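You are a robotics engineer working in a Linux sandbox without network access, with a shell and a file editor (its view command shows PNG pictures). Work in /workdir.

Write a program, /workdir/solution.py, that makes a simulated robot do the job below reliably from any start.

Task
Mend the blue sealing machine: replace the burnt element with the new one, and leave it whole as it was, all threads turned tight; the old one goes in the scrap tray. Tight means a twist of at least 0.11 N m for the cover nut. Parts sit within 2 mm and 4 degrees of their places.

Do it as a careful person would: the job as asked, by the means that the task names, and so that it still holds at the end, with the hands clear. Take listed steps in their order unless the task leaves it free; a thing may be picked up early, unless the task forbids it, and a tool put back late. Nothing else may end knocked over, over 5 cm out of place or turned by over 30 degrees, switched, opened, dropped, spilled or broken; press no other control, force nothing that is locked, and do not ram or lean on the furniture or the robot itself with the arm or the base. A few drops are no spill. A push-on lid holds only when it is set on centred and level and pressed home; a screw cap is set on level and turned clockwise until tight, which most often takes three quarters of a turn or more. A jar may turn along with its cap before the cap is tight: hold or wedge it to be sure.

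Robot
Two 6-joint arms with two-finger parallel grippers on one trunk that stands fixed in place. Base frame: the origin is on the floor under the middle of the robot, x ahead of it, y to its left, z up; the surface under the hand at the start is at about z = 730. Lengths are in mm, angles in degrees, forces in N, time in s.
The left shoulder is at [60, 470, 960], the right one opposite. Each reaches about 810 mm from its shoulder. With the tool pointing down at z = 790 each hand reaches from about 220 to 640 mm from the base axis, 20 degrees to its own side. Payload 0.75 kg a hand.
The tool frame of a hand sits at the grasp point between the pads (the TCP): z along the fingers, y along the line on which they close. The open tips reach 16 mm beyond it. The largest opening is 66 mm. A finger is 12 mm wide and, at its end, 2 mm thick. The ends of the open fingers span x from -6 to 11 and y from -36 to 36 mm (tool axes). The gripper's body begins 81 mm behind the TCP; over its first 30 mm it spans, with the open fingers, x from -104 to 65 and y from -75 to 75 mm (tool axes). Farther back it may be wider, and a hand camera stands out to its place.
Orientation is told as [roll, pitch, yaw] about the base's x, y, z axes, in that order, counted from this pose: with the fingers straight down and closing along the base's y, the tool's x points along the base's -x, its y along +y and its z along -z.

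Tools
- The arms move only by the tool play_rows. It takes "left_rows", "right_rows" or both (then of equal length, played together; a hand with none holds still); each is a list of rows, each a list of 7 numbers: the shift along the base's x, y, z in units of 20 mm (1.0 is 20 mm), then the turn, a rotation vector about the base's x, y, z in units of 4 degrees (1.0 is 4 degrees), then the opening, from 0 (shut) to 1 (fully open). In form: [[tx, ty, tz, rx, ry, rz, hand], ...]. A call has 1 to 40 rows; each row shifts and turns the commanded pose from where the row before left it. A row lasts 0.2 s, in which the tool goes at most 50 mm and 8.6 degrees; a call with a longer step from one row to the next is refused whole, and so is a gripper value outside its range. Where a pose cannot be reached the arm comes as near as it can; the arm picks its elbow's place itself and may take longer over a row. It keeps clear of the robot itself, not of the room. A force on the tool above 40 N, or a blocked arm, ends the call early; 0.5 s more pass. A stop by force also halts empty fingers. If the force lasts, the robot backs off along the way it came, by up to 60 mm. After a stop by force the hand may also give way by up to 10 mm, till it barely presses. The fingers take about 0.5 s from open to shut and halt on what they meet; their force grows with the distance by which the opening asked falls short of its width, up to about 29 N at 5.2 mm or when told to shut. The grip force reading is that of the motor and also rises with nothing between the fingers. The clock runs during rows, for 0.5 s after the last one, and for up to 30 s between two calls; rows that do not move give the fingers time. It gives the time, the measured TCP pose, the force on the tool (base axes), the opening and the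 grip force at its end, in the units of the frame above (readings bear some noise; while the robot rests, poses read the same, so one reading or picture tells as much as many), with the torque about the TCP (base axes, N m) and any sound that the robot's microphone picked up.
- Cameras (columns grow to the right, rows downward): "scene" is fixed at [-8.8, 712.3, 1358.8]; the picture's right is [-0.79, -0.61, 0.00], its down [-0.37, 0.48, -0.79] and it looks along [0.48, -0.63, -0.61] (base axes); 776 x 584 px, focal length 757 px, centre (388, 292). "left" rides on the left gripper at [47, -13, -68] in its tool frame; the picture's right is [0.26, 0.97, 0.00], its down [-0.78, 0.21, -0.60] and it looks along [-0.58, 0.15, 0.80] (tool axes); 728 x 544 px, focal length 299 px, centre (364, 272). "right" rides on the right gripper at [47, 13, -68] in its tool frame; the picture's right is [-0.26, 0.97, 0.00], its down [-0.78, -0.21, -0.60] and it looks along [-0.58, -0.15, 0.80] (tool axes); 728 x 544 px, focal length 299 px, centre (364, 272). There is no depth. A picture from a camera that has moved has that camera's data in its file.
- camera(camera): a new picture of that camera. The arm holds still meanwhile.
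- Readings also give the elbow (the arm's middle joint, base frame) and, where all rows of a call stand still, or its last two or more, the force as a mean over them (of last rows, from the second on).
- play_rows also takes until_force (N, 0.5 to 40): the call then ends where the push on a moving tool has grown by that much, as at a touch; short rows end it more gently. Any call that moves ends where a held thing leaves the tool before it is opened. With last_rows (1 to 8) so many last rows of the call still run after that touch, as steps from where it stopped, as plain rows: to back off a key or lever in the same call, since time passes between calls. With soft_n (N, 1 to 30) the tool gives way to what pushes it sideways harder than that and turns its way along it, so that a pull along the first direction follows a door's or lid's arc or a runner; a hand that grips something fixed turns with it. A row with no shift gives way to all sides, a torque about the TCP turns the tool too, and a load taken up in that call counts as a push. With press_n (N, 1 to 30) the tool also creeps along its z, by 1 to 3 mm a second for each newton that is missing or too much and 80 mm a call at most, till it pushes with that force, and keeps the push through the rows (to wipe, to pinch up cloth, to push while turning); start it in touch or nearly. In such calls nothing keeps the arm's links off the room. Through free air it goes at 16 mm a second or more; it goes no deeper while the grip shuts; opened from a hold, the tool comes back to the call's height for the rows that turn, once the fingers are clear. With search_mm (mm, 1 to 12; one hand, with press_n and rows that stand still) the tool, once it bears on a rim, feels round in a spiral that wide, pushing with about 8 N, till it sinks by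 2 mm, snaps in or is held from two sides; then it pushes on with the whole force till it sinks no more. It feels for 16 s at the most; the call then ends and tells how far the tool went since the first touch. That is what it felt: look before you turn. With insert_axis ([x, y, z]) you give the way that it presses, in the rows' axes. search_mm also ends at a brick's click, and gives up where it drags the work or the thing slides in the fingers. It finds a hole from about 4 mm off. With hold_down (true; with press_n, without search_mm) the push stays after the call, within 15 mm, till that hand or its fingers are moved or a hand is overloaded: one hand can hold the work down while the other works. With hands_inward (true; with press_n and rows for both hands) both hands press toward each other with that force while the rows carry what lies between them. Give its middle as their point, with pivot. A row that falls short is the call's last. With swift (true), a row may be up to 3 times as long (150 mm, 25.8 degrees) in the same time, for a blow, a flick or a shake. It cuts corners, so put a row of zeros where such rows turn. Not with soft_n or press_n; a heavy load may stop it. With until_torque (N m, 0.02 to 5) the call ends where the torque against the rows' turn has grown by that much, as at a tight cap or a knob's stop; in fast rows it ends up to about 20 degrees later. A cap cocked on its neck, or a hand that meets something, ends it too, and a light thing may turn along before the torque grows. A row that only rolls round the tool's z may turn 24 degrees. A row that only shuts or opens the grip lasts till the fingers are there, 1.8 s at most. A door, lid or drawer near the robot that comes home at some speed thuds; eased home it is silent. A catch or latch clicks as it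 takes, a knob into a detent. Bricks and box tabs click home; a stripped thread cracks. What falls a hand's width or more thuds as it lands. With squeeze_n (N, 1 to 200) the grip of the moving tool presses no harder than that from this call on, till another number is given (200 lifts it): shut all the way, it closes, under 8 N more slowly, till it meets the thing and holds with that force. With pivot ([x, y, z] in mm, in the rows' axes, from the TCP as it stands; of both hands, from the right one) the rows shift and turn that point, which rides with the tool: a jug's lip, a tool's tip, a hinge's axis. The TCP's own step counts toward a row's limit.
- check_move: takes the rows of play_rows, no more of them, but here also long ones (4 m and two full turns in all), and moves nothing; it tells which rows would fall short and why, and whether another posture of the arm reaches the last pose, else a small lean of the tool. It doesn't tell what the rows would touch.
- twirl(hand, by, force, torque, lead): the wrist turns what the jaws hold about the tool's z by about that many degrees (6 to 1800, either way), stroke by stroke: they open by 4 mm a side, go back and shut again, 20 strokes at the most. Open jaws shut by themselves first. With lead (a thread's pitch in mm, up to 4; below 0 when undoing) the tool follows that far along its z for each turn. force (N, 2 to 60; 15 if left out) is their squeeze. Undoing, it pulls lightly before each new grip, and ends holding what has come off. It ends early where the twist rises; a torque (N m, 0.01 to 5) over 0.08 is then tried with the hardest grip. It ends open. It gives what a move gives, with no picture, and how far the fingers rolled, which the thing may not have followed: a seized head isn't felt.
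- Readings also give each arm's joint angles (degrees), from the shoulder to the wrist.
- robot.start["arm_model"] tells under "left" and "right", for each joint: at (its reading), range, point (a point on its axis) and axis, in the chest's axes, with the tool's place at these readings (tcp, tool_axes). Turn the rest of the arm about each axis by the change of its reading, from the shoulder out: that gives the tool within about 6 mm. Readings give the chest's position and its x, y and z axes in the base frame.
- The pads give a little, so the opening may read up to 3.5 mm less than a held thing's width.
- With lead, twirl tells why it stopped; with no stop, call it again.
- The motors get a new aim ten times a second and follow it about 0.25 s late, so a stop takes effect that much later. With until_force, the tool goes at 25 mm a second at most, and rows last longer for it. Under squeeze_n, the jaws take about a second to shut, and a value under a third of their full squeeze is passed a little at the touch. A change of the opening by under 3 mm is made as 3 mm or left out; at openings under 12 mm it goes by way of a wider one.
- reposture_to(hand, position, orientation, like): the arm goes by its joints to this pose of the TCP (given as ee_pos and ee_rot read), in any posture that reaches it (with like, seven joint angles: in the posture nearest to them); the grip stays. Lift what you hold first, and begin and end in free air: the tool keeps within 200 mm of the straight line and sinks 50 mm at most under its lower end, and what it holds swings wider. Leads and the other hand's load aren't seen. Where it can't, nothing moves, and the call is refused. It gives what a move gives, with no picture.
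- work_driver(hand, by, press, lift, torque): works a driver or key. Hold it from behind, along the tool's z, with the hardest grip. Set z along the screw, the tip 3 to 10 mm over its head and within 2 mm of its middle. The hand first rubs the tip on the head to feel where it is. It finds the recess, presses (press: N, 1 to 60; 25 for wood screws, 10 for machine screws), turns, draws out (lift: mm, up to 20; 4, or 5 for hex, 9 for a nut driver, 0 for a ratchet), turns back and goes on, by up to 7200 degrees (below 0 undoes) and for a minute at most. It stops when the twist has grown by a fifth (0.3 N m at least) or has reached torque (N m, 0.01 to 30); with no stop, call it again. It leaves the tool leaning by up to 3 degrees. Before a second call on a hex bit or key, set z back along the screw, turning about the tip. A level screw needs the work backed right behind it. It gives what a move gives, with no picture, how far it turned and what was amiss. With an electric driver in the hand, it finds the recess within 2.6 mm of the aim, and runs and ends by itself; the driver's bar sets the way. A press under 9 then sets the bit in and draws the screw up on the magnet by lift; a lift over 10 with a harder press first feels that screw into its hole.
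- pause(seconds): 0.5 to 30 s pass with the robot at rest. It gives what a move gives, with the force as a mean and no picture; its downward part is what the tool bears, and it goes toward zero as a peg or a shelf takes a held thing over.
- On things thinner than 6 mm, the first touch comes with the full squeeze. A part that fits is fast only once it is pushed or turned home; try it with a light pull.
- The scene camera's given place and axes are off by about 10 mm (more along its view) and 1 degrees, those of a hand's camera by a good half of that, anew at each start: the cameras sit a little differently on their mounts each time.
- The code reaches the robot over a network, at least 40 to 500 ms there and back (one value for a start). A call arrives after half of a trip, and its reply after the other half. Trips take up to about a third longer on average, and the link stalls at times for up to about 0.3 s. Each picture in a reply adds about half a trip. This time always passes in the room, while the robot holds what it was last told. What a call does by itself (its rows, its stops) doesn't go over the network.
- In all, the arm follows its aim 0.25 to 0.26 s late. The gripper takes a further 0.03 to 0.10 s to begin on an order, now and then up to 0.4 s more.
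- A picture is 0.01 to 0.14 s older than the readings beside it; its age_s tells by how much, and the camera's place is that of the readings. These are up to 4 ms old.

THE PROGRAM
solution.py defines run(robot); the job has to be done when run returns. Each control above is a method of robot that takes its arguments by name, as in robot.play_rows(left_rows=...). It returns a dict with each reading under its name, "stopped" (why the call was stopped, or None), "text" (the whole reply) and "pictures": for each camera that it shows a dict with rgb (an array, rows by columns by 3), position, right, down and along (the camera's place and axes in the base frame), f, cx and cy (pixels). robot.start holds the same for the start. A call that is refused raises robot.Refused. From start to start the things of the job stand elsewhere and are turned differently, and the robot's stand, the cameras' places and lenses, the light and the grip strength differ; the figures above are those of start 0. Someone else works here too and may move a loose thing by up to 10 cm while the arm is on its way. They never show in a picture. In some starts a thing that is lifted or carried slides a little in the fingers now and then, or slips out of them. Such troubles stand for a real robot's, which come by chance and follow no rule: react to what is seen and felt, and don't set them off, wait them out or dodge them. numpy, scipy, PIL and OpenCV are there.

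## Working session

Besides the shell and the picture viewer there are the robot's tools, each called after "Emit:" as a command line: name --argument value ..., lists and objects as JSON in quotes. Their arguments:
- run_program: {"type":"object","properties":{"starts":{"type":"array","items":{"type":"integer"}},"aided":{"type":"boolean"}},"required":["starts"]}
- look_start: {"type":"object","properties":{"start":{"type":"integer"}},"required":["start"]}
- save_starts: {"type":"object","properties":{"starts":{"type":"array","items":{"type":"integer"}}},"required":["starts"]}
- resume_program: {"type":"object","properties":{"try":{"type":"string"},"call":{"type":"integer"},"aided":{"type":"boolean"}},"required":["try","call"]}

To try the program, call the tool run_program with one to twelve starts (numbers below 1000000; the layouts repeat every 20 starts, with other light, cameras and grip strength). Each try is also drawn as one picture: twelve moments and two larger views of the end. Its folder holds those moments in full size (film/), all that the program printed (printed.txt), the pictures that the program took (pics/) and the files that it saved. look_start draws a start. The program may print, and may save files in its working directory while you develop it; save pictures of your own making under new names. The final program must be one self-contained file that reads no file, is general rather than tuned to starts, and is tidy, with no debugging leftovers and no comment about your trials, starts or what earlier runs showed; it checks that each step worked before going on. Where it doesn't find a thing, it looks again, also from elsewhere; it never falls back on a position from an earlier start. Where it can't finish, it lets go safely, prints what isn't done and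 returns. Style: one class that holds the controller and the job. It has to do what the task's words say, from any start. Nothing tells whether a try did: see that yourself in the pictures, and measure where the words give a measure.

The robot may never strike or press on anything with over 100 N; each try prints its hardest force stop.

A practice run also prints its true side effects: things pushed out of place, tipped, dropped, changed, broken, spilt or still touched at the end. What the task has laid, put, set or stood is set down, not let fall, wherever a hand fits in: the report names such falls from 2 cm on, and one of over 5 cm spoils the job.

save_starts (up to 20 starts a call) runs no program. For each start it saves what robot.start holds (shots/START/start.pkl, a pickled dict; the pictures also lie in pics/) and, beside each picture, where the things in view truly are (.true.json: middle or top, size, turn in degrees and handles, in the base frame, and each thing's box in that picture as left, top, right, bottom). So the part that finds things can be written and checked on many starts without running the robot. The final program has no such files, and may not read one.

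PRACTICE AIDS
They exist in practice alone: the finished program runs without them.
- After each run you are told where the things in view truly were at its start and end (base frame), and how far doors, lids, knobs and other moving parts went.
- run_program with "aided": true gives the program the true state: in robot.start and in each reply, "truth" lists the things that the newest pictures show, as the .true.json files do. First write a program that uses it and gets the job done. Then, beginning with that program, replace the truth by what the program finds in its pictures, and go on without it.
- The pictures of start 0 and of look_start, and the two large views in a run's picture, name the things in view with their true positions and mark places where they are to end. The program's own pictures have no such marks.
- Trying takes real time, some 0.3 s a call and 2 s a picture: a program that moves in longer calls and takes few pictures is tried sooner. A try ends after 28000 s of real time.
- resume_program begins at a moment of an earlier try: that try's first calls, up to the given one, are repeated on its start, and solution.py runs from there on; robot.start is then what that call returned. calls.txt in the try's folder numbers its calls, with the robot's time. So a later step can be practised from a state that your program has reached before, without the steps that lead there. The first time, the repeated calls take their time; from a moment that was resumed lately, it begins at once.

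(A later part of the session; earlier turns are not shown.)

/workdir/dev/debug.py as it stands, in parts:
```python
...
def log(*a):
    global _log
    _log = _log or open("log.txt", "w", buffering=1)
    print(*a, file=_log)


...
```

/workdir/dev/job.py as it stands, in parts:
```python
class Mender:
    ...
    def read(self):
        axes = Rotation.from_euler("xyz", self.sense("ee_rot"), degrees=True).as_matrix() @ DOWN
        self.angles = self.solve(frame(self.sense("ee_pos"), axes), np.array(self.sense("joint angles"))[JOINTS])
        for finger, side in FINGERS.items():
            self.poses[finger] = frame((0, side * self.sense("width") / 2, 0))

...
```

```bash
cd /workdir; sed -n 325,440p runs/080_start724/log.txt | cut -c1-230
```

```text
      . [291] t=546.7 p=[-0.07 87.42 87.9 ] yaw=0.7 tilt=[-0.15  0.34] F=[1.5, -1.3, -4.6] M=[0.15, 0.13, 0.11] w=15.1 g=24.3 lag=[-0.05 -1.1  -0.22 -0.38 -0.78  1.02] sag=[-0.17 -0.11  0.2  -0.1  -0.45  1.02] q=[ 37  22 106  -1  
      . [292] t=548.0 p=[ 3.45 85.05 94.78] yaw=0.6 tilt=[ 0.58 -0.12] F=[-0.9, 0.6, -4.4] M=[0.04, 0.07, -0.01] w=15.1 g=24.5 lag=[-0.14 -0.97 -0.07 -0.1  -0.71  1.06] sag=[-0.17 -0.11  0.2  -0.1  -0.45  1.02] q=[ 37  22 105  -1 
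      . [293] t=551.0 p=[  0.18  87.67 111.47] yaw=0.7 tilt=[0.05 0.25] F=[-0.2, 0.1, -4.6] M=[-0.08, -0.08, -0.04] w=15.1 g=24.2 lag=[ 0.15 -0.9  -0.11 -0.32 -0.38  1.03] sag=[-0.17 -0.11  0.2  -0.1  -0.45  1.02] q=[ 37  20 105  
      . [294] t=555.5 p=[-75.35 -11.07  37.22] yaw=0.8 tilt=[-0.08 -0.56] F=[1.2, -1.5, 3.6] M=[0.11, 0.06, 0.05] w=15.1 g=23.8 lag=[-0.14  0.4   0.48 -0.62 -0.2   1.3 ] sag=[-0.17 -0.11  0.2  -0.1  -0.45  1.02] q=[ 54  31 104   0
look 65 [295] board:0.00/0[ 0.  0. -0.] sealer:0.00/0[0. 0. 0.] cap 1:0.61/30[-0.36  0.06  1.25]
      . [296] t=557.0 p=[-75.09  -9.38  23.26] yaw=0.3 tilt=[-0.01 -0.1 ] F=[-0.9, 0.3, 3.3] M=[0.12, 0.01, 0.09] w=15.1 g=23.7 lag=[-0.31  0.43  0.26 -0.35 -0.21  0.61] sag=[-0.17 -0.11  0.2  -0.17 -0.45  1.02] q=[ 54  32 104   0
      . [297] t=558.9 p=[-73.78 -10.35  17.74] yaw=-0.1 tilt=[ 0.31 -0.38] F=[-5.5, 6.2, 7.2] M=[0.2, 0.1, 0.12] w=15.1 g=23.9 lag=[-0.31  0.78 -0.28 -0.38 -0.14  0.99] sag=[-0.17 -0.11  0.2  -0.17 -0.45  1.02] q=[ 54  33 104   0 
      . [298] t=560.1 p=[-73.38 -10.45  17.75] yaw=-0.2 tilt=[ 0.41 -0.37] F=[1.1, -0.7, 1.0] M=[0.09, 0.13, -0.05] w=15.1 g=23.8 lag=[-0.17 -0.12  0.23 -0.05 -0.41  1.02] sag=[-0.17 -0.11  0.2  -0.17 -0.45  1.02] q=[ 54  33 104  
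      . [299] t=561.5 p=[-73.77 -11.25  17.95] yaw=-0.2 tilt=[ 0.22 -0.58] F=[-0.7, -0.4, 0.7] M=[0.12, 0.0, 0.04] w=27.1 g=0.1 lag=[-0.15 -0.12  0.29 -0.45 -0.41  1.34] sag=[-0.17 -0.11  0.2  -0.17 -0.45  1.02] q=[ 54  33 104   0
      . [300] t=563.4 p=[-72.71 -10.92  37.79] yaw=-0.1 tilt=[ 0.41 -0.48] F=[0.0, 1.0, -5.5] M=[-0.07, -0.02, -0.06] w=27.1 g=0.0 lag=[-0.14 -1.07 -0.1  -0.16 -0.03  1.13] sag=[-0.17 -0.11  0.2  -0.17 -0.45  1.02] q=[ 54  31 103 
look 66 [301] board:0.93/42[ 0.24 -0.01  0.06] sealer:0.00/0[0. 0. 0.] cap 1:0.93/42[ 1.57 -1.34  0.02]
   truth new(265,250,756;-90;0) cover(368,378,746;-90;0) cap(308,130,748;-91;0) cap(380,52,815;-90;0) nut(306,178,748;150;0) nut(306,227,748;151;0) old(380,140,805;-90;0) sealer(375,140,794;-90;0) tray(260,-30,751;-90;0)
== checkpoint park_cap1 301 563.4
      . [302] t=566.1 p=[-72.75 -10.29 145.37] yaw=0.1 tilt=[ 0.53 -0.39] F=[-0.6, 0.3, -5.6] M=[-0.06, -0.06, -0.02] w=27.1 g=0.1 lag=[-0.28 -0.97 -0.23 -0.17 -0.08  0.98] sag=[-0.17 -0.22  0.2  -0.17 -0.35  1.02] q=[54 19 99  0 
      . [303] t=569.0 p=[-155.35   39.8   223.49] yaw=0.5 tilt=[ 0.17 -0.94] F=[5.5, -6.4, 0.2] M=[-0.04, 0.0, -0.09] w=66.0 g=0.0 lag=[ 0.18 -0.3   0.26 -0.3   0.31  1.15] sag=[-0.17 -0.22  0.2  -0.17 -0.35  1.02] q=[ 59  -2 111 
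look 67 [304] board:0.90/95[ 0.02 -0.03 -0.05] sealer:0.90/95[ 0.66 -1.29  0.33]
      . [305] t=574.1 p=[  7.96   1.85 145.01] yaw=0.0 tilt=[-0.1   0.35] F=[-7.9, 7.0, -0.3] M=[-0.08, -0.05, 0.12] w=66.0 g=0.0 lag=[-0.35  0.53 -0.73 -0.26  0.19  0.43] sag=[-0.17 -0.22  0.2  -0.17 -0.01  1.02] q=[45 27 85  0 6
look 68 [306] board:0.94/325[-0.38  0.1   0.14] sealer:0.94/325[-0.29  0.81 -0.05]
      . [307] t=580.4 p=[  2.29 -90.01 110.13] yaw=-89.9 tilt=[-0.02  0.28] F=[0.2, -1.2, 3.4] M=[0.03, 0.09, 0.1] w=26.9 g=0.0 lag=[ 0.1  -0.38  1.49  0.2  -0.77  0.25] sag=[-0.17 -0.22 -0.18 -0.17 -0.01  1.02] q=[ 52  43  65   0
look 69 [308] board:0.98/159[-0.36  0.26 -0.04] sealer:0.98/159[-0.12  0.46 -0.1 ]
      . [309] t=582.0 p=[  0.76 -87.31  99.93] yaw=-90.1 tilt=[-0.11  0.22] F=[3.4, -3.4, 1.7] M=[0.11, 0.12, 0.12] w=26.9 g=0.0 lag=[ 0.19 -0.94  1.79 -0.25 -1.14  0.38] sag=[-0.17 -0.22  0.94 -0.17 -0.45  0.87] q=[ 52  43  67   
look 70 [310] board:0.96/157[-0.4   0.29  0.09] sealer:0.96/157[-0.44 -0.19  0.05]
      . [311] t=583.5 p=[ -2.62 -86.05  79.01] yaw=-90.2 tilt=[-0.68  0.46] F=[1.1, -0.9, 2.9] M=[0.15, -0.04, -0.06] w=26.9 g=0.0 lag=[ 0.19 -0.12  1.27 -0.08 -0.92  1.38] sag=[-0.17 -0.22  1.24 -0.17 -0.82  0.87] q=[ 52  44  68 
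      . [312] t=584.7 p=[ -2.23 -85.35  79.1 ] yaw=-89.7 tilt=[-0.51  0.86] F=[-1.1, 1.3, -2.8] M=[-0.15, -0.01, -0.09] w=26.9 g=0.0 lag=[ 0.13 -1.51  0.75 -0.18 -0.99  0.95] sag=[-0.17 -0.22  1.24 -0.17 -0.82  0.87] q=[ 52  44  6
      . [313] t=585.9 p=[ -0.73 -88.34  82.47] yaw=-90.1 tilt=[-0.05 -0.12] F=[3.5, -6.0, -4.0] M=[0.07, 0.09, 0.02] w=26.9 g=0.2 lag=[-0.29 -1.71  0.41  0.07 -0.55  0.63] sag=[-0.17 -0.66  1.24 -0.17 -0.82  0.87] q=[ 52  44  68  
look 71 [314] board:0.93/153[-0.52  0.1  -0.02] sealer:0.93/153[ 0.08 -0.03 -0.08]
      . [315] t=587.7 p=[ -0.33 -88.29  82.79] yaw=-89.9 tilt=[-0.16  0.08] F=[1.2, -1.2, -1.5] M=[0.05, -0.06, 0.05] w=15.0 g=23.9 lag=[-0.26 -1.65  0.39  0.07 -0.59  0.57] sag=[-0.17 -0.86  0.96 -0.17 -0.82  0.87] q=[ 52  44  68
      . [316] t=588.9 p=[ -0.33 -88.29  82.79] yaw=-89.9 tilt=[-0.16  0.08] F=[-1.4, 1.3, -5.8] M=[-0.11, -0.12, -0.01] w=15.0 g=23.4 lag=[-0.18 -2.34  0.14 -0.2  -0.76  0.87] sag=[-0.17 -0.86  0.96 -0.17 -0.82  0.87] q=[ 52  44  
      . [317] t=590.1 p=[  0.97 -88.68  83.  ] yaw=-90.0 tilt=[ 0.14 -0.  ] F=[6.5, -6.8, -6.9] M=[0.12, 0.15, 0.0] w=15.0 g=24.5 lag=[-0.17 -2.83 -0.01 -0.01 -0.55  0.91] sag=[-0.17 -0.86  0.96 -0.17 -0.82  0.87] q=[ 52  44  68  
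      . [318] t=591.4 p=[  0.97 -88.69  83.2 ] yaw=-90.0 tilt=[ 0.14 -0.  ] F=[1.6, -2.7, -9.8] M=[-0.06, 0.08, 0.06] w=15.0 g=24.2 lag=[-0.19 -3.24 -0.36 -0.3  -0.77  0.87] sag=[-0.17 -0.86  0.96 -0.17 -0.82  0.87] q=[ 52  44  68
      . [319] t=592.6 p=[  1.36 -88.29  83.7 ] yaw=-90.2 tilt=[0.43 0.21] F=[2.5, -2.3, -12.6] M=[-0.12, 0.13, -0.05] w=15.0 g=24.1 lag=[-0.27 -3.65 -0.64  0.07 -0.76  0.86] sag=[-0.17 -0.86  0.96 -0.17 -0.82  0.87] q=[ 52  44  68
      . [320] t=595.6 p=[ -1.35 -86.58  87.86] yaw=-89.9 tilt=[-0.7   0.86] F=[6.2, -6.7, -24.0] M=[-0.22, -0.11, -0.04] w=15.0 g=24.0 lag=[-0.35 -4.85 -0.78  0.12 -0.3   1.03] sag=[-0.17 -0.86  0.96 -0.17 -0.82  0.87] q=[ 52  44 
   [321] stopped in row 4 (left hand): the force on the tool passed its limit at 40 N (the readings are from after the stop); the commanded pose is now the measured one
      . [321] t=597.1 p=[ -6.15 -83.55  95.22] yaw=-90.1 tilt=[-2.51  3.27] F=[-0.2, -2.8, -8.0] M=[0.16, -0.08, -0.1] w=15.2 g=24.1 lag=[-0.17 -0.86  0.96 -0.17 -0.82  0.87] sag=[-0.17 -0.86  0.96 -0.17 -0.82  0.87] q=[ 53  44  6
== MISHAP park ('cap 2',) RuntimeError('a move was stopped in row 4 (left hand): the force on the tool passed its limit at 40 N (the readings are from after the stop); the commanded pose is now the measured one') move <- travel <-
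   truth new(265,250,756;-90;0) cover(368,378,746;-90;0) cap(308,130,748;-91;0) cap(373,57,827;-88;4) nut(306,178,748;150;0) nut(306,227,748;151;0) old(376,144,812;-92;3) sealer(372,144,801;-92;3) tray(260,-30,751;-90;0)
== checkpoint mishap1 321 597.1
      . [322] t=598.4 p=[ -8.06 -83.76  93.5 ] yaw=-90.1 tilt=[-2.71  3.47] F=[-1.3, -2.1, -8.5] M=[0.07, -0.07, -0.08] w=15.2 g=24.2 lag=[-0.33 -0.99  0.85 -0.22 -0.86  0.82] sag=[-0.17 -0.86  0.96 -0.17 -0.82  0.87] q=[ 53  44  
      . [323] t=601.1 p=[ -9.44 -75.29 109.86] yaw=-89.8 tilt=[-4.74  6.45] F=[8.6, -10.0, -26.0] M=[-0.56, -0.33, -0.12] w=15.2 g=23.8 lag=[ 0.01 -4.85 -0.38  0.02  0.01  0.98] sag=[-0.17 -0.86  0.96 -0.17 -0.82  0.87] q=[ 52  44
   [324] stopped in row 4 (left hand): the force on the tool passed its limit at 40 N (the readings are from after the stop); the commanded pose is now the measured one
      . [324] t=602.6 p=[-12.51 -71.74 118.85] yaw=-89.2 tilt=[-6.24  8.22] F=[-2.0, -1.6, -9.7] M=[0.14, -0.06, 0.12] w=15.3 g=24.1 lag=[-0.17 -0.86  0.96 -0.17 -0.82  0.87] sag=[-0.17 -0.86  0.96 -0.17 -0.82  0.87] q=[ 52  45  5
== MISHAP recover () RuntimeError('a move was stopped in row 4 (left hand): the force on the tool passed its limit at 40 N (the readings are from after the stop); the commanded pose is now the measured one') move <- travel <- put 
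   truth new(265,250,756;-90;0) cover(368,378,746;-90;0) cap(308,130,748;-91;0) cap(366,68,847;-82;9) nut(306,178,748;150;0) nut(306,227,748;151;0) old(372,153,823;-94;9) sealer(367,151,813;-94;9) tray(260,-30,751;-90;0)
== checkpoint mishap2 324 602.6
      . [325] t=603.8 p=[-12.91 -72.04 118.15] yaw=-89.3 tilt=[-6.23  8.24] F=[-2.6, -0.1, -8.0] M=[0.14, -0.08, 0.13] w=15.2 g=24.3 lag=[-0.23 -0.91  0.9  -0.16 -0.72  0.91] sag=[-0.17 -0.86  0.96 -0.17 -0.82  0.87] q=[ 52  45  6
      . [326] t=605.6 p=[-12.27 -66.37 129.77] yaw=-89.3 tilt=[-7.13  9.99] F=[-2.0, 4.1, -18.0] M=[-0.18, -0.25, -0.05] w=15.1 g=24.3 lag=[ 0.04 -3.05  0.24  0.27 -0.77  1.32] sag=[-0.17 -0.86  0.96 -0.17 -0.82  0.87] q=[ 52  45 
   [327] stopped in row 4 (left hand): the force on the tool passed its limit at 40 N (the readings are from after the stop); the commanded pose is now the measured one
      . [327] t=607.1 p=[-16.34 -60.48 126.  ] yaw=-86.4 tilt=[-8.69 10.8 ] F=[-5.2, 6.7, -2.5] M=[-0.12, -0.05, 0.12] w=0.0 g=18.5 lag=[-0.17 -0.86  0.96 -0.17 -0.82  0.87] sag=[-0.17 -0.86  0.96 -0.17 -0.82  0.87] q=[ 52  45  59
== MISHAP recover () RuntimeError('a move was stopped in row 4 (left hand): the force on the tool passed its limit at 40 N (the readings are from after the stop); the commanded pose is now the measured one') move <- travel <- put 
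   truth new(265,250,756;-90;0) cover(368,378,746;-90;0) cap(308,131,748;-91;0) cap(357,68,815;-77;0) nut(306,178,748;150;0) nut(306,227,748;151;0) old(366,155,805;-96;0) sealer(362,156,794;-96;0) tray(260,-30,751;-90;0)
== checkpoint mishap3 327 607.1
      . [328] t=608.4 p=[-16.24 -60.68 126.6 ] yaw=-86.4 tilt=[-8.69 10.8 ] F=[-4.8, 6.4, -1.5] M=[-0.08, -0.04, 0.1] w=0.0 g=18.8 lag=[-0.17 -0.88  1.12 -0.17 -0.96  0.87] sag=[-0.17 -0.86  0.96 -0.17 -0.82  0.87] q=[ 52  45  58 
      . [329] t=610.2 p=[-15.84 -60.98 126.51] yaw=-86.4 tilt=[-8.58 10.71] F=[1.1, -0.9, -0.7] M=[0.03, 0.07, 0.02] w=8.0 g=0.0 lag=[-0.17 -0.89  1.13 -0.14 -0.83  0.89] sag=[-0.17 -0.86  0.96 -0.17 -0.82  0.87] q=[ 52  45  58   
      . [330] t=611.8 p=[-15.2  -62.34 144.04] yaw=-86.6 tilt=[-8.63 10.64] F=[0.2, -0.6, -4.8] M=[-0.07, -0.12, 0.08] w=8.0 g=0.0 lag=[-0.18 -1.92  1.19 -0.23 -0.85  1.13] sag=[-0.17 -0.86  0.96 -0.17 -0.82  0.87] q=[ 52  44  56 
      . [331] t=617.9 p=[ -7.81 -58.67 181.49] yaw=-0.7 tilt=[ 0.58 -0.39] F=[8.3, -9.7, 0.3] M=[0.05, 0.1, -0.12] w=66.0 g=0.0 lag=[-0.05 -1.58  1.61 -0.21 -0.93  1.89] sag=[-0.17 -0.86  0.96 -0.17 -0.82  0.87] q=[51 31 71  0 78 
spot 72 [333] cap 2 in board of 2 0.84 [-20.86 -72.41  59.72] yaw -0.0 tilt 0.0
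look 73 [333] board:0.20/226[-0.47 -0.04  0.01] sealer:0.10/198[-3.21 -2.79 -0.22] cap 2:0.84/28[-0.07 -0.15 -0.  ]
      . [334] t=621.2 p=[-12.02 -72.04 174.73] yaw=0.0 tilt=[-0.45  0.39] F=[-6.5, 9.3, -1.3] M=[-0.02, -0.08, -0.09] w=66.0 g=0.2 lag=[ 0.23  0.31 -0.73  0.14  0.26  0.41] sag=[0. 0. 0. 0. 0. 0.] q=[52 34 68  0 80 55]
look 74 [335] board:0.23/205[-0.49 -0.04  0.06] sealer:0.13/177[-2.12  2.29 -0.21] cap 2:0.85/28[0.3  1.24 0.  ]
      . [336] t=626.1 p=[-33.13 -71.84 101.62] yaw=0.2 tilt=[21.48  0.13] F=[1.0, -0.5, 3.1] M=[0.13, 0.11, -0.05] w=26.9 g=0.1 lag=[ 0.27  0.5   0.17 -0.21 -0.14  0.28] sag=[ 0.    0.   -0.18  0.    0.    0.  ] q=[ 62  30  92 -26
look 75 [337] board:0.27/177[ 3.38 -0.2   0.31] sealer:0.15/131[6.44 3.84 0.25] cap 2:0.61/46[-0.44 -1.41  0.19]
      . [338] t=627.7 p=[-34.38 -72.27  89.94] yaw=-0.5 tilt=[20.87  0.52] F=[-8.6, 13.0, 5.4] M=[-0.3, -0.06, -0.17] w=25.9 g=0.0 lag=[-0.46  0.58 -0.65 -0.3  -0.71  0.32] sag=[ 0.    0.   -0.18  0.    0.    0.  ] q=[ 62  31  92 
      . [339] t=629.0 p=[-33.67 -72.46  90.05] yaw=-0.2 tilt=[20.87  0.43] F=[-7.3, 9.0, -0.6] M=[-0.08, -0.08, -0.27] w=25.6 g=0.1 lag=[-0.66 -0.75 -0.71 -0.9  -1.21  1.  ] sag=[-0.04  0.   -0.18  0.   -0.39  0.  ] q=[ 62  31  92
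      . [340] t=630.2 p=[-31.28 -72.76  91.18] yaw=0.2 tilt=[21.35  0.27] F=[-6.9, 8.4, 0.6] M=[-0.01, 0.09, -0.22] w=25.4 g=0.1 lag=[-0.77 -0.82 -0.71 -0.94 -1.47  0.79] sag=[-0.24  0.   -0.18 -0.45 -0.89  0.38] q=[ 61  31  92 -2
look 76 [341] board:0.23/167[ 2.59 -0.07  0.16] sealer:0.14/120[4.37 6.41 1.01] cap 2:0.46/47[4.39 0.3  0.12]
      . [342] t=631.8 p=[-19.78 -73.24  85.14] yaw=0.0 tilt=[22.07 -0.31] F=[-16.8, 20.5, 15.1] M=[-0.44, 0.1, -0.18] w=25.2 g=0.0 lag=[-0.87  1.25 -0.94 -0.37 -1.53 -0.29] sag=[-0.35  0.   -0.18 -0.49 -1.15  0.38] q=[ 60  32  91 
== MISHAP park ('cap 2',) RuntimeError('something is in the way') move <- settle <- approach <- pick <- park <- wrapped
   truth new(265,250,756;-90;0) cover(368,378,746;-90;0) cap(308,130,748;-91;0) cap(366,66,818;-77;7) nut(306,178,748;150;0) nut(306,227,748;151;0) old(374,154,808;-95;6) sealer(367,155,798;-95;7) tray(260,-30,751;-90;0)
== checkpoint mishap4 342 631.8
      . [343] t=633.1 p=[-19.78 -73.24  85.24] yaw=0.0 tilt=[22.07 -0.31] F=[-3.5, 1.8, 7.6] M=[0.15, 0.13, -0.09] w=25.2 g=0.0 lag=[-0.35  0.01 -0.18 -0.5  -1.16  0.39] sag=[-0.35  0.   -0.18 -0.49 -1.15  0.38] q=[ 60  32  91 -26
      . [344] t=635.9 p=[-17.45 -75.29 140.58] yaw=-0.1 tilt=[22.21 -0.77] F=[-1.2, -0.4, -4.7] M=[-0.08, -0.08, 0.07] w=26.9 g=0.1 lag=[-0.29 -1.26 -0.48 -0.12  0.02 -0.2 ] sag=[-0.35  0.   -0.18 -0.49 -1.15  0.38] q=[ 60  27  88
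      . [345] t=639.8 p=[ -3.78 -71.07 182.38] yaw=0.3 tilt=[ 0.33 -0.05] F=[-8.2, 9.3, -2.4] M=[0.0, -0.07, 0.09] w=66.0 g=0.0 lag=[-0.28  0.25 -0.44  0.11 -0.04 -0.29] sag=[-0.35  0.   -0.18 -0.49 -1.15  0.38] q=[51 34 66  0 81 
look 77 [346] board:0.20/229[-0.04 -0.08 -0.05] sealer:0.10/201[-5.37  0.73 -0.3 ] cap 2:0.92/28[-4.54 -0.07  0.04]
      . [347] t=644.8 p=[-31.33 -72.32 103.82] yaw=0.5 tilt=[21.59 -0.23] F=[1.8, -0.3, 3.2] M=[0.13, 0.11, -0.02] w=26.9 g=0.2 lag=[ 0.25  0.4   0.22 -0.39 -0.    0.35] sag=[-0.35  0.   -0.18 -0.34 -0.36  0.33] q=[ 62  30  92 -26
look 78 [348] board:0.30/168[ 3.86 -0.4   0.28] sealer:0.13/122[4.   4.06 0.43] cap 2:0.77/46[-0.39 -1.35  0.28]
      . [349] t=646.3 p=[-32.17 -73.7   92.97] yaw=0.0 tilt=[21.51  0.39] F=[-8.8, 14.8, 6.0] M=[-0.4, -0.06, -0.19] w=25.6 g=0.1 lag=[-0.41  0.48 -0.5   0.29 -0.72 -0.45] sag=[-0.17  0.   -0.18 -0.34 -0.32  0.33] q=[ 62  31  92 -
      . [350] t=647.6 p=[-32.06 -73.9   92.87] yaw=0.0 tilt=[21.32  0.38] F=[-9.7, 14.3, 6.8] M=[-0.17, -0.02, -0.18] w=25.4 g=0.1 lag=[-0.56  0.5  -0.37  0.18 -1.31 -0.32] sag=[-0.17  0.   -0.18 -0.16 -0.4   0.17] q=[ 62  31  92 
      . [351] t=648.8 p=[-31.55 -75.49  92.59] yaw=-0.2 tilt=[21.44 -0.22] F=[-6.9, 7.2, 10.5] M=[-0.1, 0.05, -0.32] w=25.0 g=0.0 lag=[-0.66  0.53  0.2  -0.31 -1.18  0.51] sag=[-0.17  0.   -0.18 -0.16 -0.99  0.17] q=[ 62  31  92 -
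look 79 [352] board:0.22/167[ 2.76 -0.26  0.15] sealer:0.13/119[4.97 3.33 0.72] cap 2:0.47/47[ 1.03 -0.93  0.18]
      . [353] t=650.4 p=[-27.59 -76.34  81.27] yaw=-0.5 tilt=[21.5  -0.35] F=[-11.8, 12.6, 13.7] M=[0.06, 0.14, -0.28] w=25.1 g=0.2 lag=[-1.01  0.98 -0.95 -0.31 -1.08  0.56] sag=[-0.24  0.   -0.18 -0.16 -0.99  0.17] q=[ 61  33  92
== MISHAP park ('cap 2',) RuntimeError('something is in the way') move <- settle <- approach <- pick <- park <- wrapped
   truth new(265,250,756;-90;0) cover(368,378,746;-90;0) cap(308,130,748;-91;0) cap(357,64,815;-72;0) nut(306,178,748;150;0) nut(306,227,748;151;0) old(359,151,805;-91;0) sealer(354,152,794;-91;0) tray(260,-30,751;-90;0)
== checkpoint mishap5 353 650.4
      . [354] t=651.6 p=[-27.69 -76.24  81.17] yaw=-0.4 tilt=[21.41 -0.32] F=[-4.7, 3.1, 8.6] M=[0.2, -0.07, -0.15] w=25.0 g=0.0 lag=[-0.22 -0.02 -0.15 -0.29 -1.05  0.19] sag=[-0.24  0.   -0.18 -0.16 -0.99  0.17] q=[ 61  33  92 -2
      . [355] t=654.5 p=[-26.96 -78.21 140.72] yaw=-0.3 tilt=[21.17 -0.73] F=[-1.0, -0.2, -4.8] M=[-0.07, -0.09, 0.07] w=26.9 g=0.1 lag=[-0.24 -1.19 -0.45 -0.25 -0.09 -0.34] sag=[-0.24  0.   -0.18 -0.16 -0.99  0.17] q=[ 61  27  88
      . [356] t=658.2 p=[ -8.56 -75.12 182.17] yaw=0.3 tilt=[ 0.34 -0.36] F=[-8.2, 9.4, -1.4] M=[0.01, -0.08, 0.11] w=66.0 g=0.1 lag=[-0.3   0.31 -0.57  0.13  0.23 -0.53] sag=[-0.24  0.   -0.18 -0.16 -0.99  0.17] q=[52 33 66  0 80
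look 80 [357] board:0.16/202[-0.07  0.01 -0.01] sealer:0.04/175[ 2.28 -2.95 -0.64] cap 2:0.88/27[-0.92 -0.81  0.  ]
      . [358] t=663.4 p=[ -9.51 -67.54 101.58] yaw=45.0 tilt=[-14.89 -15.2 ] F=[0.6, -1.6, 2.8] M=[0.13, 0.09, 0.04] w=26.9 g=0.0 lag=[-0.29  0.06  0.74  0.37 -0.1  -0.55] sag=[-0.24  0.   -0.18 -0.16 -0.09  0.09] q=[43 38 78 24 6
look 81 [359] board:0.18/192[ 4.28 -0.41  0.02] sealer:0.00/158[-2.18  0.02 -0.64] cap 2:1.00/34[-1.87 -0.38  0.26]
      . [360] t=665.0 p=[-16.01 -68.31  89.7 ] yaw=45.1 tilt=[-15.33 -15.15] F=[8.7, -6.3, -2.5] M=[0.13, 0.04, 0.01] w=26.9 g=0.2 lag=[ 0.25 -1.13  0.65  0.28 -0.13 -0.33] sag=[-0.24  0.    0.19 -0.08 -0.09  0.07] q=[44 38 79 25 
      . [361] t=666.2 p=[-16.92 -69.03  89.89] yaw=45.1 tilt=[-15.39 -14.97] F=[-1.5, 1.6, -3.5] M=[-0.09, -0.06, -0.05] w=26.9 g=0.1 lag=[ 0.35 -1.33  0.1  -0.09 -0.33  0.17] sag=[-0.17 -0.28  0.19 -0.08 -0.09  0.07] q=[44 38 79 
      . [362] t=667.4 p=[-17.53 -70.54  90.2 ] yaw=45.0 tilt=[-15.04 -15.16] F=[8.7, -8.0, -2.4] M=[0.09, 0.1, 0.0] w=26.9 g=0.1 lag=[ 0.24 -1.34  0.52  0.33 -0.02 -0.59] sag=[-0.07 -0.48  0.19 -0.08 -0.09  0.07] q=[44 38 80 25 66
look 82 [363] board:0.23/177[ 4.33 -0.44  0.07] sealer:0.04/143[-4.58 -1.11 -1.74] cap 2:1.00/34[ 0.12 -0.27  0.25]
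      . [364] t=669.0 p=[-21.88 -75.19  77.17] yaw=44.9 tilt=[-15.14 -15.23] F=[-2.4, 1.6, 2.1] M=[-0.01, -0.09, 0.11] w=26.9 g=0.1 lag=[ 0.17 -0.11  0.57  0.27  0.09 -0.5 ] sag=[-0.07 -0.49  0.19 -0.08 -0.09  0.03] q=[45 39 80 25
      . [365] t=670.2 p=[-22.5  -73.91  77.26] yaw=44.9 tilt=[-15.27 -14.75] F=[-1.0, 0.8, -4.3] M=[-0.13, -0.07, -0.06] w=26.9 g=0.1 lag=[-0.31 -1.4  -0.06  0.18  0.01 -0.11] sag=[-0.07 -0.49  0.19 -0.08 -0.09  0.03] q=[45 39 80 
      . [366] t=671.5 p=[-21.2  -74.71  78.97] yaw=44.8 tilt=[-15.16 -14.96] F=[-0.6, -0.4, -3.9] M=[0.04, 0.0, 0.08] w=26.9 g=0.1 lag=[-0.46 -1.42  0.13  0.61 -0.34 -0.79] sag=[-0.07 -0.55  0.19 -0.08 -0.09  0.03] q=[45 39 80 25 
look 83 [367] board:0.18/171[ 2.19 -0.21  0.01] sealer:0.06/135[-4.43 -1.02 -1.66] cap 2:0.61/36[0.21 1.08 0.12]
      . [368] t=673.2 p=[-21.02 -74.4   81.73] yaw=44.5 tilt=[-15.18 -15.2 ] F=[1.3, -2.2, 1.0] M=[0.1, 0.12, 0.04] w=14.8 g=23.9 lag=[-0.46 -1.37  0.11  0.62 -0.32 -0.43] sag=[-0.07 -0.57  0.19  0.16 -0.09 -0.17] q=[45 39 80 25 6
      . [369] t=676.1 p=[-25.06 -71.94  81.89] yaw=44.2 tilt=[-15.96 -14.1 ] F=[3.8, -7.0, -13.2] M=[-0.22, -0.19, -0.02] w=14.8 g=24.4 lag=[-0.69 -2.89 -0.64  0.25  0.59  0.37] sag=[-0.07 -0.57  0.19  0.16 -0.09 -0.17] q=[45 39 8
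      . [370] t=677.7 p=[-20.03 -72.    82.14] yaw=44.3 tilt=[-15.23 -14.77] F=[4.6, -6.0, -9.7] M=[0.12, 0.06, 0.0] w=14.8 g=24.0 lag=[-0.52 -2.28 -0.24  1.06 -0.12 -0.47] sag=[-0.07 -0.57  0.19  0.16 -0.09 -0.17] q=[44 39 79 24 
      . [371] t=678.9 p=[-19.93 -72.01  82.04] yaw=44.2 tilt=[-15.12 -14.74] F=[3.2, -2.8, 0.2] M=[0.03, 0.12, -0.02] w=14.8 g=23.6 lag=[-0.1  -0.54  0.15  0.25  0.02 -0.14] sag=[-0.07 -0.57  0.19  0.16 -0.09 -0.17] q=[45 39 80 24
      . [372] t=680.3 p=[-20.03 -72.01  82.04] yaw=44.2 tilt=[-15.12 -14.74] F=[2.1, -2.2, -0.9] M=[-0.02, -0.08, 0.01] w=26.8 g=0.0 lag=[-0.11 -0.53  0.12  0.25  0.03 -0.14] sag=[-0.07 -0.57  0.19  0.16 -0.09 -0.17] q=[45 39 80 2
      . [373] t=682.1 p=[-20.1  -70.95 101.74] yaw=44.3 tilt=[-15.25 -14.39] F=[0.2, -0.2, -4.9] M=[-0.09, -0.06, -0.06] w=26.8 g=0.1 lag=[-0.13 -1.48 -0.14  0.12 -0.06  0.09] sag=[-0.07 -0.57  0.19  0.16 -0.09 -0.17] q=[44 37 79 
== MISHAP park ('cap 2',) RuntimeError('the cap 2 does not come free') pick <- park <- wrapped
   truth new(265,250,756;-90;0) cover(368,378,746;-90;0) cap(307,131,748;-90;0) cap(358,66,815;-72;0) nut(306,179,748;151;0) nut(306,227,748;151;0) old(360,154,805;-91;0) sealer(355,154,794;-91;0) tray(260,-30,751;-90;0)
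== checkpoint mishap6 373 682.1
      . [374] t=683.4 p=[-20.   -71.05 102.04] yaw=44.3 tilt=[-15.18 -14.46] F=[3.8, -4.2, -0.6] M=[0.1, 0.05, 0.01] w=26.8 g=0.0 lag=[-0.07 -0.56  0.14  0.15  0.   -0.17] sag=[-0.07 -0.63  0.19  0.16 -0.09 -0.17] q=[44 37 79 24 6
      . [375] t=685.8 p=[-20.98 -69.93 144.14] yaw=44.3 tilt=[-15.33 -14.23] F=[-0.4, 1.0, -5.7] M=[-0.12, -0.06, -0.04] w=26.8 g=0.0 lag=[-0.16 -1.23 -0.41 -0.01 -0.04  0.22] sag=[-0.07 -0.63  0.19  0.16 -0.09 -0.17] q=[44 34 76 
```

View /workdir/runs/080_start724/film.png

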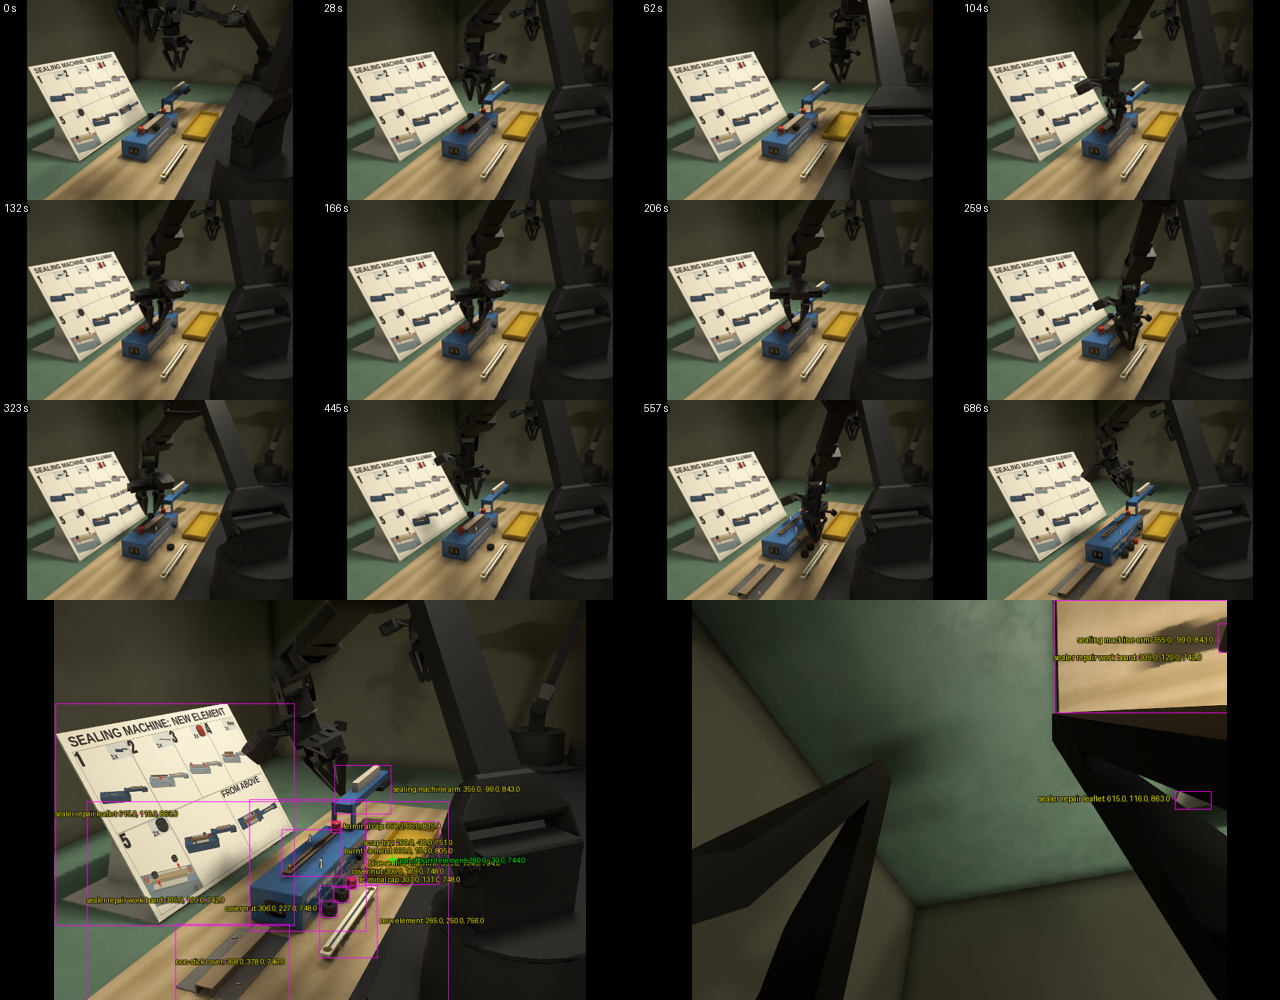

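```bash
cd /workdir; cat > dev/pulls.py <<'E'
import re,glob,sys
rows=[]
for f in sorted(glob.glob('runs/0[6-9]*_start*/log.txt')):
    L=open(f).read().split('\n')
    for a,b,n in (('park_cover','park_cap1',1),('park_cap1','park_cap2',2)):
        ia=[i for i,l in enumerate(L) if l.startswith('== checkpoint '+a+' ')]
        if not ia: continue
        seg=L[ia[0]:ia[0]+60]
        out=[];on=False;pop=None
        for l in seg:
            if l.startswith('== checkpoint '+b): break
            m=re.search(r'\. \[(\d+)\].*p=\[(.*?)\].*tilt=\[(.*?)\] F=\[(.*?)\] M=\[(.*?)\] w=([\d.]+).*q=\[(.*)\]',l)
            if m:
                p=[float(v) for v in m[2].split()];F=[float(v) for v in m[4].split(',')];w=float(m[6])
                if 13<w<17 and not on and not out: on=True;q=m[7]
                if on:
                    out.append((p,F))
                    if p[2]>out[0][0][2]+11: break
            elif on and 'pop' in l and pop is None: pop=len(out)
        if out:
            print(f[5:-8].ljust(14),n,'pop@',pop,'x,y=%5.1f %5.1f'%(out[0][0][0],abs(out[0][0][1])-88),' '.join('%.1f(%.0f)'%(p[2],F[2]) for p,F in out[:7]),'q',q.split()[1:3])
E
python3 dev/pulls.py > /tmp/pulls.txt; wc -l /tmp/pulls.txt; awk '{print $2,$4}' /tmp/pulls.txt | sort | uniq -c; grep -E "^0(79|80)" /tmp/pulls.txt
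```

```text
75 /tmp/pulls.txt
     31 1 1
      1 1 2
      6 1 None
     20 2 1
     17 2 None
079_start612   1 pop@ None x,y= -0.7  -0.8 87.3(-0) 89.5(-5) 95.8(-6) 112.3(-5) q ['18', '114']
079_start612   2 pop@ 1 x,y= -0.2   0.1 85.9(-0) 88.6(-5) 98.8(-5) q ['36', '82']
079_start613   1 pop@ None x,y= -2.5  -0.0 86.0(-0) 88.2(-5) 93.8(-6) 111.3(-5) q ['19', '113']
079_start613   2 pop@ None x,y=  0.1  -1.0 84.7(0) 85.9(-6) 96.5(-5) q ['37', '81']
079_start614   1 pop@ 2 x,y= -3.9  -0.4 83.3(2) 83.3(-9) 87.3(-5) 105.4(-5) q ['19', '114']
079_start614   2 pop@ 1 x,y= -0.1  -0.8 84.5(5) 86.3(-5) 96.7(-3) q ['37', '82']
079_start615   1 pop@ 1 x,y= -0.4  -0.3 85.7(5) 88.3(-7) 96.2(-6) 112.6(-5) q ['19', '113']
079_start615   2 pop@ 1 x,y=  0.2  -0.8 84.7(6) 92.2(-4) 108.8(-4) q ['36', '82']
079_start616   1 pop@ 1 x,y= -0.6   0.0 86.1(0) 88.5(-4) 94.7(-5) 111.6(-5) q ['18', '114']
079_start616   2 pop@ None x,y= -0.0   0.4 84.3(-0) 87.0(-5) 98.5(-4) q ['36', '82']
079_start617   1 pop@ 1 x,y= -0.0  -0.4 86.4(3) 90.1(-7) 106.5(-5) q ['19', '113']
079_start617   2 pop@ None x,y= -0.4   0.3 85.6(0) 88.9(-6) 106.6(-4) q ['36', '81']
079_start618   1 pop@ 1 x,y= -1.0  -0.3 84.8(4) 88.0(-6) 107.2(-5) q ['46', '63']
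079_start618   2 pop@ None x,y= -0.4   0.7 85.6(1) 87.9(-6) 95.9(-4) 111.7(-6) q ['27', '100']
079_start619   1 pop@ 1 x,y= -1.2  -0.0 82.9(-0) 85.8(-5) 97.3(-4) q ['47', '62']
079_start619   2 pop@ 1 x,y=  0.2  -1.4 89.5(1) 93.5(-5) 109.9(-6) q ['26', '99']
079_start627   1 pop@ 1 x,y= -1.4   0.1 84.0(2) 87.8(-5) 107.5(-5) q ['47', '62']
079_start627   2 pop@ None x,y= -0.1  -0.1 85.0(0) 86.6(-5) 94.4(-4) 110.2(-5) q ['27', '99']
079_start628   1 pop@ 1 x,y= -0.5   0.1 85.3(2) 87.4(-4) 103.2(-2) q ['47', '62']
079_start628   2 pop@ 1 x,y=  0.1   0.2 85.8(6) 88.7(-5) 98.6(-4) q ['27', '99']
079_start630   1 pop@ 1 x,y= -0.3  -0.1 85.0(1) 93.1(-4) 107.9(-4) q ['47', '62']
079_start630   2 pop@ 1 x,y=  0.0   0.2 85.9(4) 89.0(-5) 107.9(-3) q ['27', '99']
079_start638   1 pop@ 1 x,y= -0.1   0.0 85.3(3) 89.6(-6) 108.0(-5) q ['47', '63']
079_start638   2 pop@ 1 x,y=  0.2   0.1 85.2(0) 87.0(-5) 89.7(-6) 110.7(-4) q ['27', '99']
080_start701   1 pop@ 1 x,y= -0.7  -0.4 85.9(-1) 87.4(-1) 89.3(-6) 109.8(-6) q ['15', '119']
080_start701   2 pop@ 1 x,y= -0.3   0.3 85.2(3) 87.5(-5) 93.2(-4) 111.7(-4) q ['30', '93']
080_start702   1 pop@ 1 x,y= -0.7  -0.2 84.7(5) 88.0(-4) 105.4(-5) q ['18', '114']
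080_start702   2 pop@ 1 x,y= -0.1  -0.6 86.3(3) 89.2(-7) 100.5(-4) q ['36', '83']
080_start703   1 pop@ None x,y= -0.1  -0.7 86.5(-0) 88.0(-1) 89.2(-6) 99.2(-4) q ['18', '115']
080_start703   2 pop@ None x,y=  0.1  -0.3 84.6(-0) 86.4(-6) 96.9(-4) q ['36', '83']
080_start704   1 pop@ 1 x,y= -0.4  -0.5 85.8(0) 88.2(-6) 95.7(-5) 111.8(-4) q ['23', '106']
080_start704   2 pop@ None x,y=  0.1   0.2 87.9(0) 89.2(-7) 101.4(-5) q ['44', '67']
080_start705   1 pop@ None x,y= -0.1  -0.6 90.5(0) 92.8(-7) 101.0(-4) 118.4(-5) q ['17', '114']
080_start705   2 pop@ None x,y=  0.4   0.1 85.0(0) 87.0(-6) 98.0(-4) q ['36', '82']
080_start707   1 pop@ 1 x,y= -0.4   0.0 85.0(3) 89.2(-6) 109.0(-5) q ['46', '65']
080_start707   2 pop@ None x,y=  0.5   1.0 86.3(0) 88.4(-5) 96.4(-5) 112.0(-4) q ['26', '100']
080_start708   1 pop@ 1 x,y= -0.9  -0.0 84.4(1) 88.6(-6) 110.1(-4) q ['46', '63']
080_start708   2 pop@ None x,y=  0.4  -0.5 86.5(-1) 88.5(-5) 97.9(-3) q ['27', '99']
080_start710   1 pop@ 1 x,y= -1.1   0.2 84.0(-0) 88.3(-5) 107.9(-5) q ['47', '62']
080_start710   2 pop@ None x,y=  0.7   1.4 86.2(-0) 90.2(-5) 108.2(-4) q ['27', '98']
080_start718   1 pop@ 1 x,y= -0.1  -0.0 84.2(3) 87.0(-5) 99.8(-3) q ['47', '63']
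080_start718   2 pop@ 1 x,y=  0.2   0.1 86.2(5) 89.6(-6) 106.9(-6) q ['27', '99']
080_start719   1 pop@ 1 x,y=  0.9   0.3 85.0(0) 88.8(-6) 109.6(-4) q ['47', '62']
080_start719   2 pop@ None x,y=  0.3  -0.5 87.5(-1) 93.2(-5) 110.6(-5) q ['27', '98']
080_start721   1 pop@ 1 x,y=  0.4  -0.2 86.5(0) 88.9(-5) 95.7(-4) 113.0(-5) q ['15', '119']
080_start721   2 pop@ 1 x,y=  0.1   0.7 86.6(1) 89.1(-4) 97.8(-5) q ['30', '93']
080_start724   1 pop@ None x,y= -0.7  -0.3 85.9(1) 87.9(-5) 94.8(-4) 111.5(-5) q ['22', '106']
080_start724   2 pop@ None x,y= -0.3   0.3 82.8(-2) 82.8(-6) 83.0(-7) 83.2(-10) 83.7(-13) 87.9(-24) 95.2(-8) q ['44', '68']
```

```bash
cd /workdir; for r in 079_start613 080_start705 080_start704 080_start724; do echo == $r; grep -n -B2 -A1 -E "pop" runs/$r/log.txt | cut -c1-200; done
```

```text
== 079_start613
316-      . [282] t=561.4 p=[-2.25 88.85 85.36] yaw=-0.1 tilt=[-0.24  0.11] F=[0.7, -0.8, -4.6] M=[0.01, 0.0, 0.07] w=26.4 g=0.0 lag=[-0.39 -0.95 -0.64  0.17  0.62 -0.62] sag=[ 0.02 -0.32 -0.12  0.07 
317-look 65 [283] board:0.83/139[-0.79  0.23 -0.18] sealer:0.83/139[-0.5  -0.26 -0.3 ]
318:   [284] heard: pop
319-      . [284] t=563.3 p=[-2.5  87.99 85.96] yaw=0.2 tilt=[-0.22  0.37] F=[-2.1, 0.5, -0.5] M=[-0.09, -0.07, 0.1] w=15.3 g=19.6 lag=[-0.46 -0.96 -0.47  0.09  0.37 -0.63] sag=[ 0.02 -0.32 -0.12  0.0
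--
346-      . [309] t=608.7 p=[ -1.25 -86.79  84.3 ] yaw=-90.0 tilt=[-0.3  0.2] F=[-1.3, 2.3, -2.0] M=[0.13, 0.06, -0.04] w=27.0 g=0.1 lag=[-0.4  -0.64 -0.86  0.29  0.58 -0.41] sag=[ 0.   -0.37 -0.08  0
347-look 72 [310] board:0.89/148[-0.38  0.07  0.06] sealer:0.89/148[ 0.28  0.15 -0.09]
348:   [311] heard: pop
349-      . [311] t=610.6 p=[  0.09 -87.02  84.65] yaw=-89.7 tilt=[-0.33 -0.1 ] F=[-2.8, 2.2, 0.1] M=[-0.05, -0.11, -0.04] w=15.3 g=19.5 lag=[-0.2  -0.62 -0.75  0.07  0.68 -0.31] sag=[ 0.   -0.37 -0.3
== 080_start705
319-      . [285] t=620.5 p=[-0.52 87.67 88.28] yaw=-0.3 tilt=[ 0.06 -0.05] F=[1.0, -0.9, -4.4] M=[0.02, 0.09, 0.02] w=26.9 g=0.1 lag=[-0.36 -0.75 -0.28  0.1   0.14  0.3 ] sag=[ 0.08 -0.45  0.17 -0.14
320-look 65 [286] board:0.82/150[-0.83  0.21 -0.16] sealer:0.82/150[-0.38  0.27 -0.21]
321:   [287] heard: pop
322-      . [287] t=622.8 p=[-0.15 87.4  90.46] yaw=-0.0 tilt=[ 0.2  -0.44] F=[-1.6, 0.5, 0.3] M=[-0.02, -0.07, 0.03] w=15.0 g=24.3 lag=[-0.34 -0.57 -0.07 -0.   -0.2   0.36] sag=[ 0.06 -0.45  0.17 -0.
--
349-      . [312] t=671.4 p=[  0.41 -87.03  84.53] yaw=-89.9 tilt=[-0.03  0.32] F=[-1.0, 1.4, -2.9] M=[-0.06, 0.04, -0.08] w=26.9 g=0.1 lag=[ 0.06 -1.14 -0.38 -0.01 -0.13  0.88] sag=[ 0.06 -0.45  0.08
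350-look 72 [313] board:0.94/163[0.11 0.11 0.1 ] sealer:0.94/163[-0.43  0.07  0.06]
351:   [314] heard: pop
352-      . [314] t=673.8 p=[  0.41 -88.06  85.04] yaw=-90.0 tilt=[0.27 0.32] F=[1.5, -2.0, 0.1] M=[0.01, 0.07, -0.07] w=15.0 g=23.7 lag=[-0.09 -1.09 -0.32  0.15 -0.1   0.75] sag=[ 0.06 -0.45  0.08 -0
== 080_start704
326-look 65 [292] board:0.69/147[-0.8   0.41 -0.09] sealer:0.69/147[-0.34  0.05 -0.09]
327-      . [293] t=621.1 p=[-0.38 87.55 85.83] yaw=0.0 tilt=[0.09 0.  ] F=[-0.1, 0.4, 0.2] M=[0.01, 0.0, -0.14] w=15.1 g=32.7 lag=[ 0.28 -0.57  0.   -0.28 -0.09  2.12] sag=[ 0.33 -0.36  0.32 -0.05 -0
328:   [294] heard: pop
329-      . [294] t=622.5 p=[ 0.13 87.36 88.15] yaw=0.1 tilt=[ 0.19 -0.09] F=[0.0, 1.2, -5.8] M=[-0.03, -0.06, 0.03] w=15.1 g=32.7 lag=[ 0.38 -1.22 -0.26 -0.09 -0.23  1.77] sag=[ 0.33 -0.36  0.32 -0.0
--
354-      . [317] t=668.1 p=[ -0.51 -87.34  85.72] yaw=-89.7 tilt=[-0.21  0.27] F=[-1.2, 2.4, -4.1] M=[-0.11, -0.03, -0.06] w=26.9 g=0.0 lag=[ 0.09 -1.52  0.2  -0.02 -0.45  2.03] sag=[ 0.17 -0.57  0.2
355-look 72 [318] board:0.94/162[-0.19  0.22  0.04] sealer:0.94/162[ 0.11  0.04 -0.09]
356:   [319] heard: pop
357-      . [319] t=670.3 p=[  0.14 -88.25  87.91] yaw=-89.5 tilt=[-0.28  0.22] F=[-2.9, 3.7, 0.3] M=[-0.08, 0.0, -0.12] w=15.1 g=32.8 lag=[ 0.11 -1.48  0.57 -0.08 -0.76  1.96] sag=[ 0.17 -0.67  0.22 
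== 080_start724
321-      . [288] t=543.8 p=[-0.8  88.28 85.3 ] yaw=0.5 tilt=[-0.12  0.34] F=[-1.5, 0.8, -5.3] M=[-0.09, -0.02, -0.07] w=26.9 g=0.1 lag=[ 0.09 -0.72 -0.16 -0.29 -0.39  0.88] sag=[-0.17 -0.11  0.2  -0.
322-look 64 [289] board:0.80/148[-1.15  0.27 -0.27] sealer:0.80/148[-0.26 -0.19 -0.02]
323:   [290] heard: pop
324-      . [290] t=545.5 p=[-0.68 87.7  85.89] yaw=0.5 tilt=[-0.05  0.45] F=[-0.5, 1.6, 0.9] M=[-0.04, -0.08, -0.08] w=15.1 g=24.0 lag=[ 0.02 -0.71 -0.05 -0.29 -0.51  0.81] sag=[-0.17 -0.11  0.2  -0.
```

```bash
cd /workdir; cat dev/lk.py; sed -n 150,220p dev/debug.py; python3 dev/lk.py 2 0.9 080_start724:69,70,71,73 && echo ok
```

```text
# offline helper: load looks, redraw, refit
import sys, pickle, glob
for _f in ('vis','model','job','debug'): exec(open(f'/workdir/dev/{_f}.py').read())
from PIL import Image
def log(*a): print(*a)
def load(run,k):
    run=glob.glob(f'/workdir/runs/{run}')[0]
    d=pickle.load(open(f'{run}/look{k:03d}.pkl','rb'))
    rgb=cv2.imdecode(d['jpg'],1).astype(np.float32); d['view'].update(rgb=rgb,soft=cv2.GaussianBlur(rgb,(0,0),1.2))
    m=Mender.__new__(Mender); m.__dict__.update(d['state']); d['m']=m
    return d
def render(d,scale=1):
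    m=d['m']
    if 'spot' in d:
        name,(score,pose)=d['spot']
        im=draw(d['view'],[SHAPES[kind(name)]],[inverse(m.where('camera'))@pose],scale) if pose is not None else draw(d['view'],[],[],scale)
    else:
        im=draw(d['view'],[m.shapes(n,m.owner(n,d['doubts'])) for n in m.bodies()],d['placed'],scale)
    cv2.putText(im,str(d['shots']),(8,im.shape[0]-10),0,.8,(255,255,0),2)
    return im
def save(ims,cols,f='/tmp/a.png',sc=1):
    ims=[cv2.resize(i,None,fx=sc,fy=sc,interpolation=cv2.INTER_AREA) for i in ims] if sc!=1 else ims
    h=max(i.shape[0] for i in ims);w=max(i.shape[1] for i in ims)
    W=np.zeros((h*((len(ims)+cols-1)//cols),w*cols,3),np.uint8)
    for j,i in enumerate(ims): W[j//cols*h:j//cols*h+i.shape[0],j%cols*w:j%cols*w+i.shape[1]]=i
    Image.fromarray(W).save(f)
if __name__=='__main__':
    # lk.py cols scale [crop=x0,y0,x1,y1] run:k,k,k ...
    cols,sc=int(sys.argv[1]),float(sys.argv[2]); ims=[]; crop=None
    for a in sys.argv[3:]:
        if a.startswith('crop='): crop=list(map(int,a[5:].split(','))); continue
        run,ks=a.split(':')
        for k in ks.split(','):
            s=max(1,int(np.ceil(sc))); d=load(run,int(k)); im=render(d,s)
            if crop: im=im[crop[1]*s:crop[3]*s,crop[0]*s:crop[2]*s].copy(); cv2.putText(im,k,(8,im.shape[0]-10),0,.8,(255,255,0),2)
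            ims.append(im)
    save(ims,cols,sc=sc/s)
    def wrench(self, nut, by, pace, **options):
        result = super().wrench(nut, by, pace, **options)
        log("   wrench", by, result, apply(inverse(self.where("tool")), self.where(nut)[:3, 3]))
        if self.robot.truth and (result or by == -24):
            self.robot.camera(camera=self.hand)
            log("   after", nut, by, self.truth("cover nut"), self.truth("blue"))
        return result
ok
```

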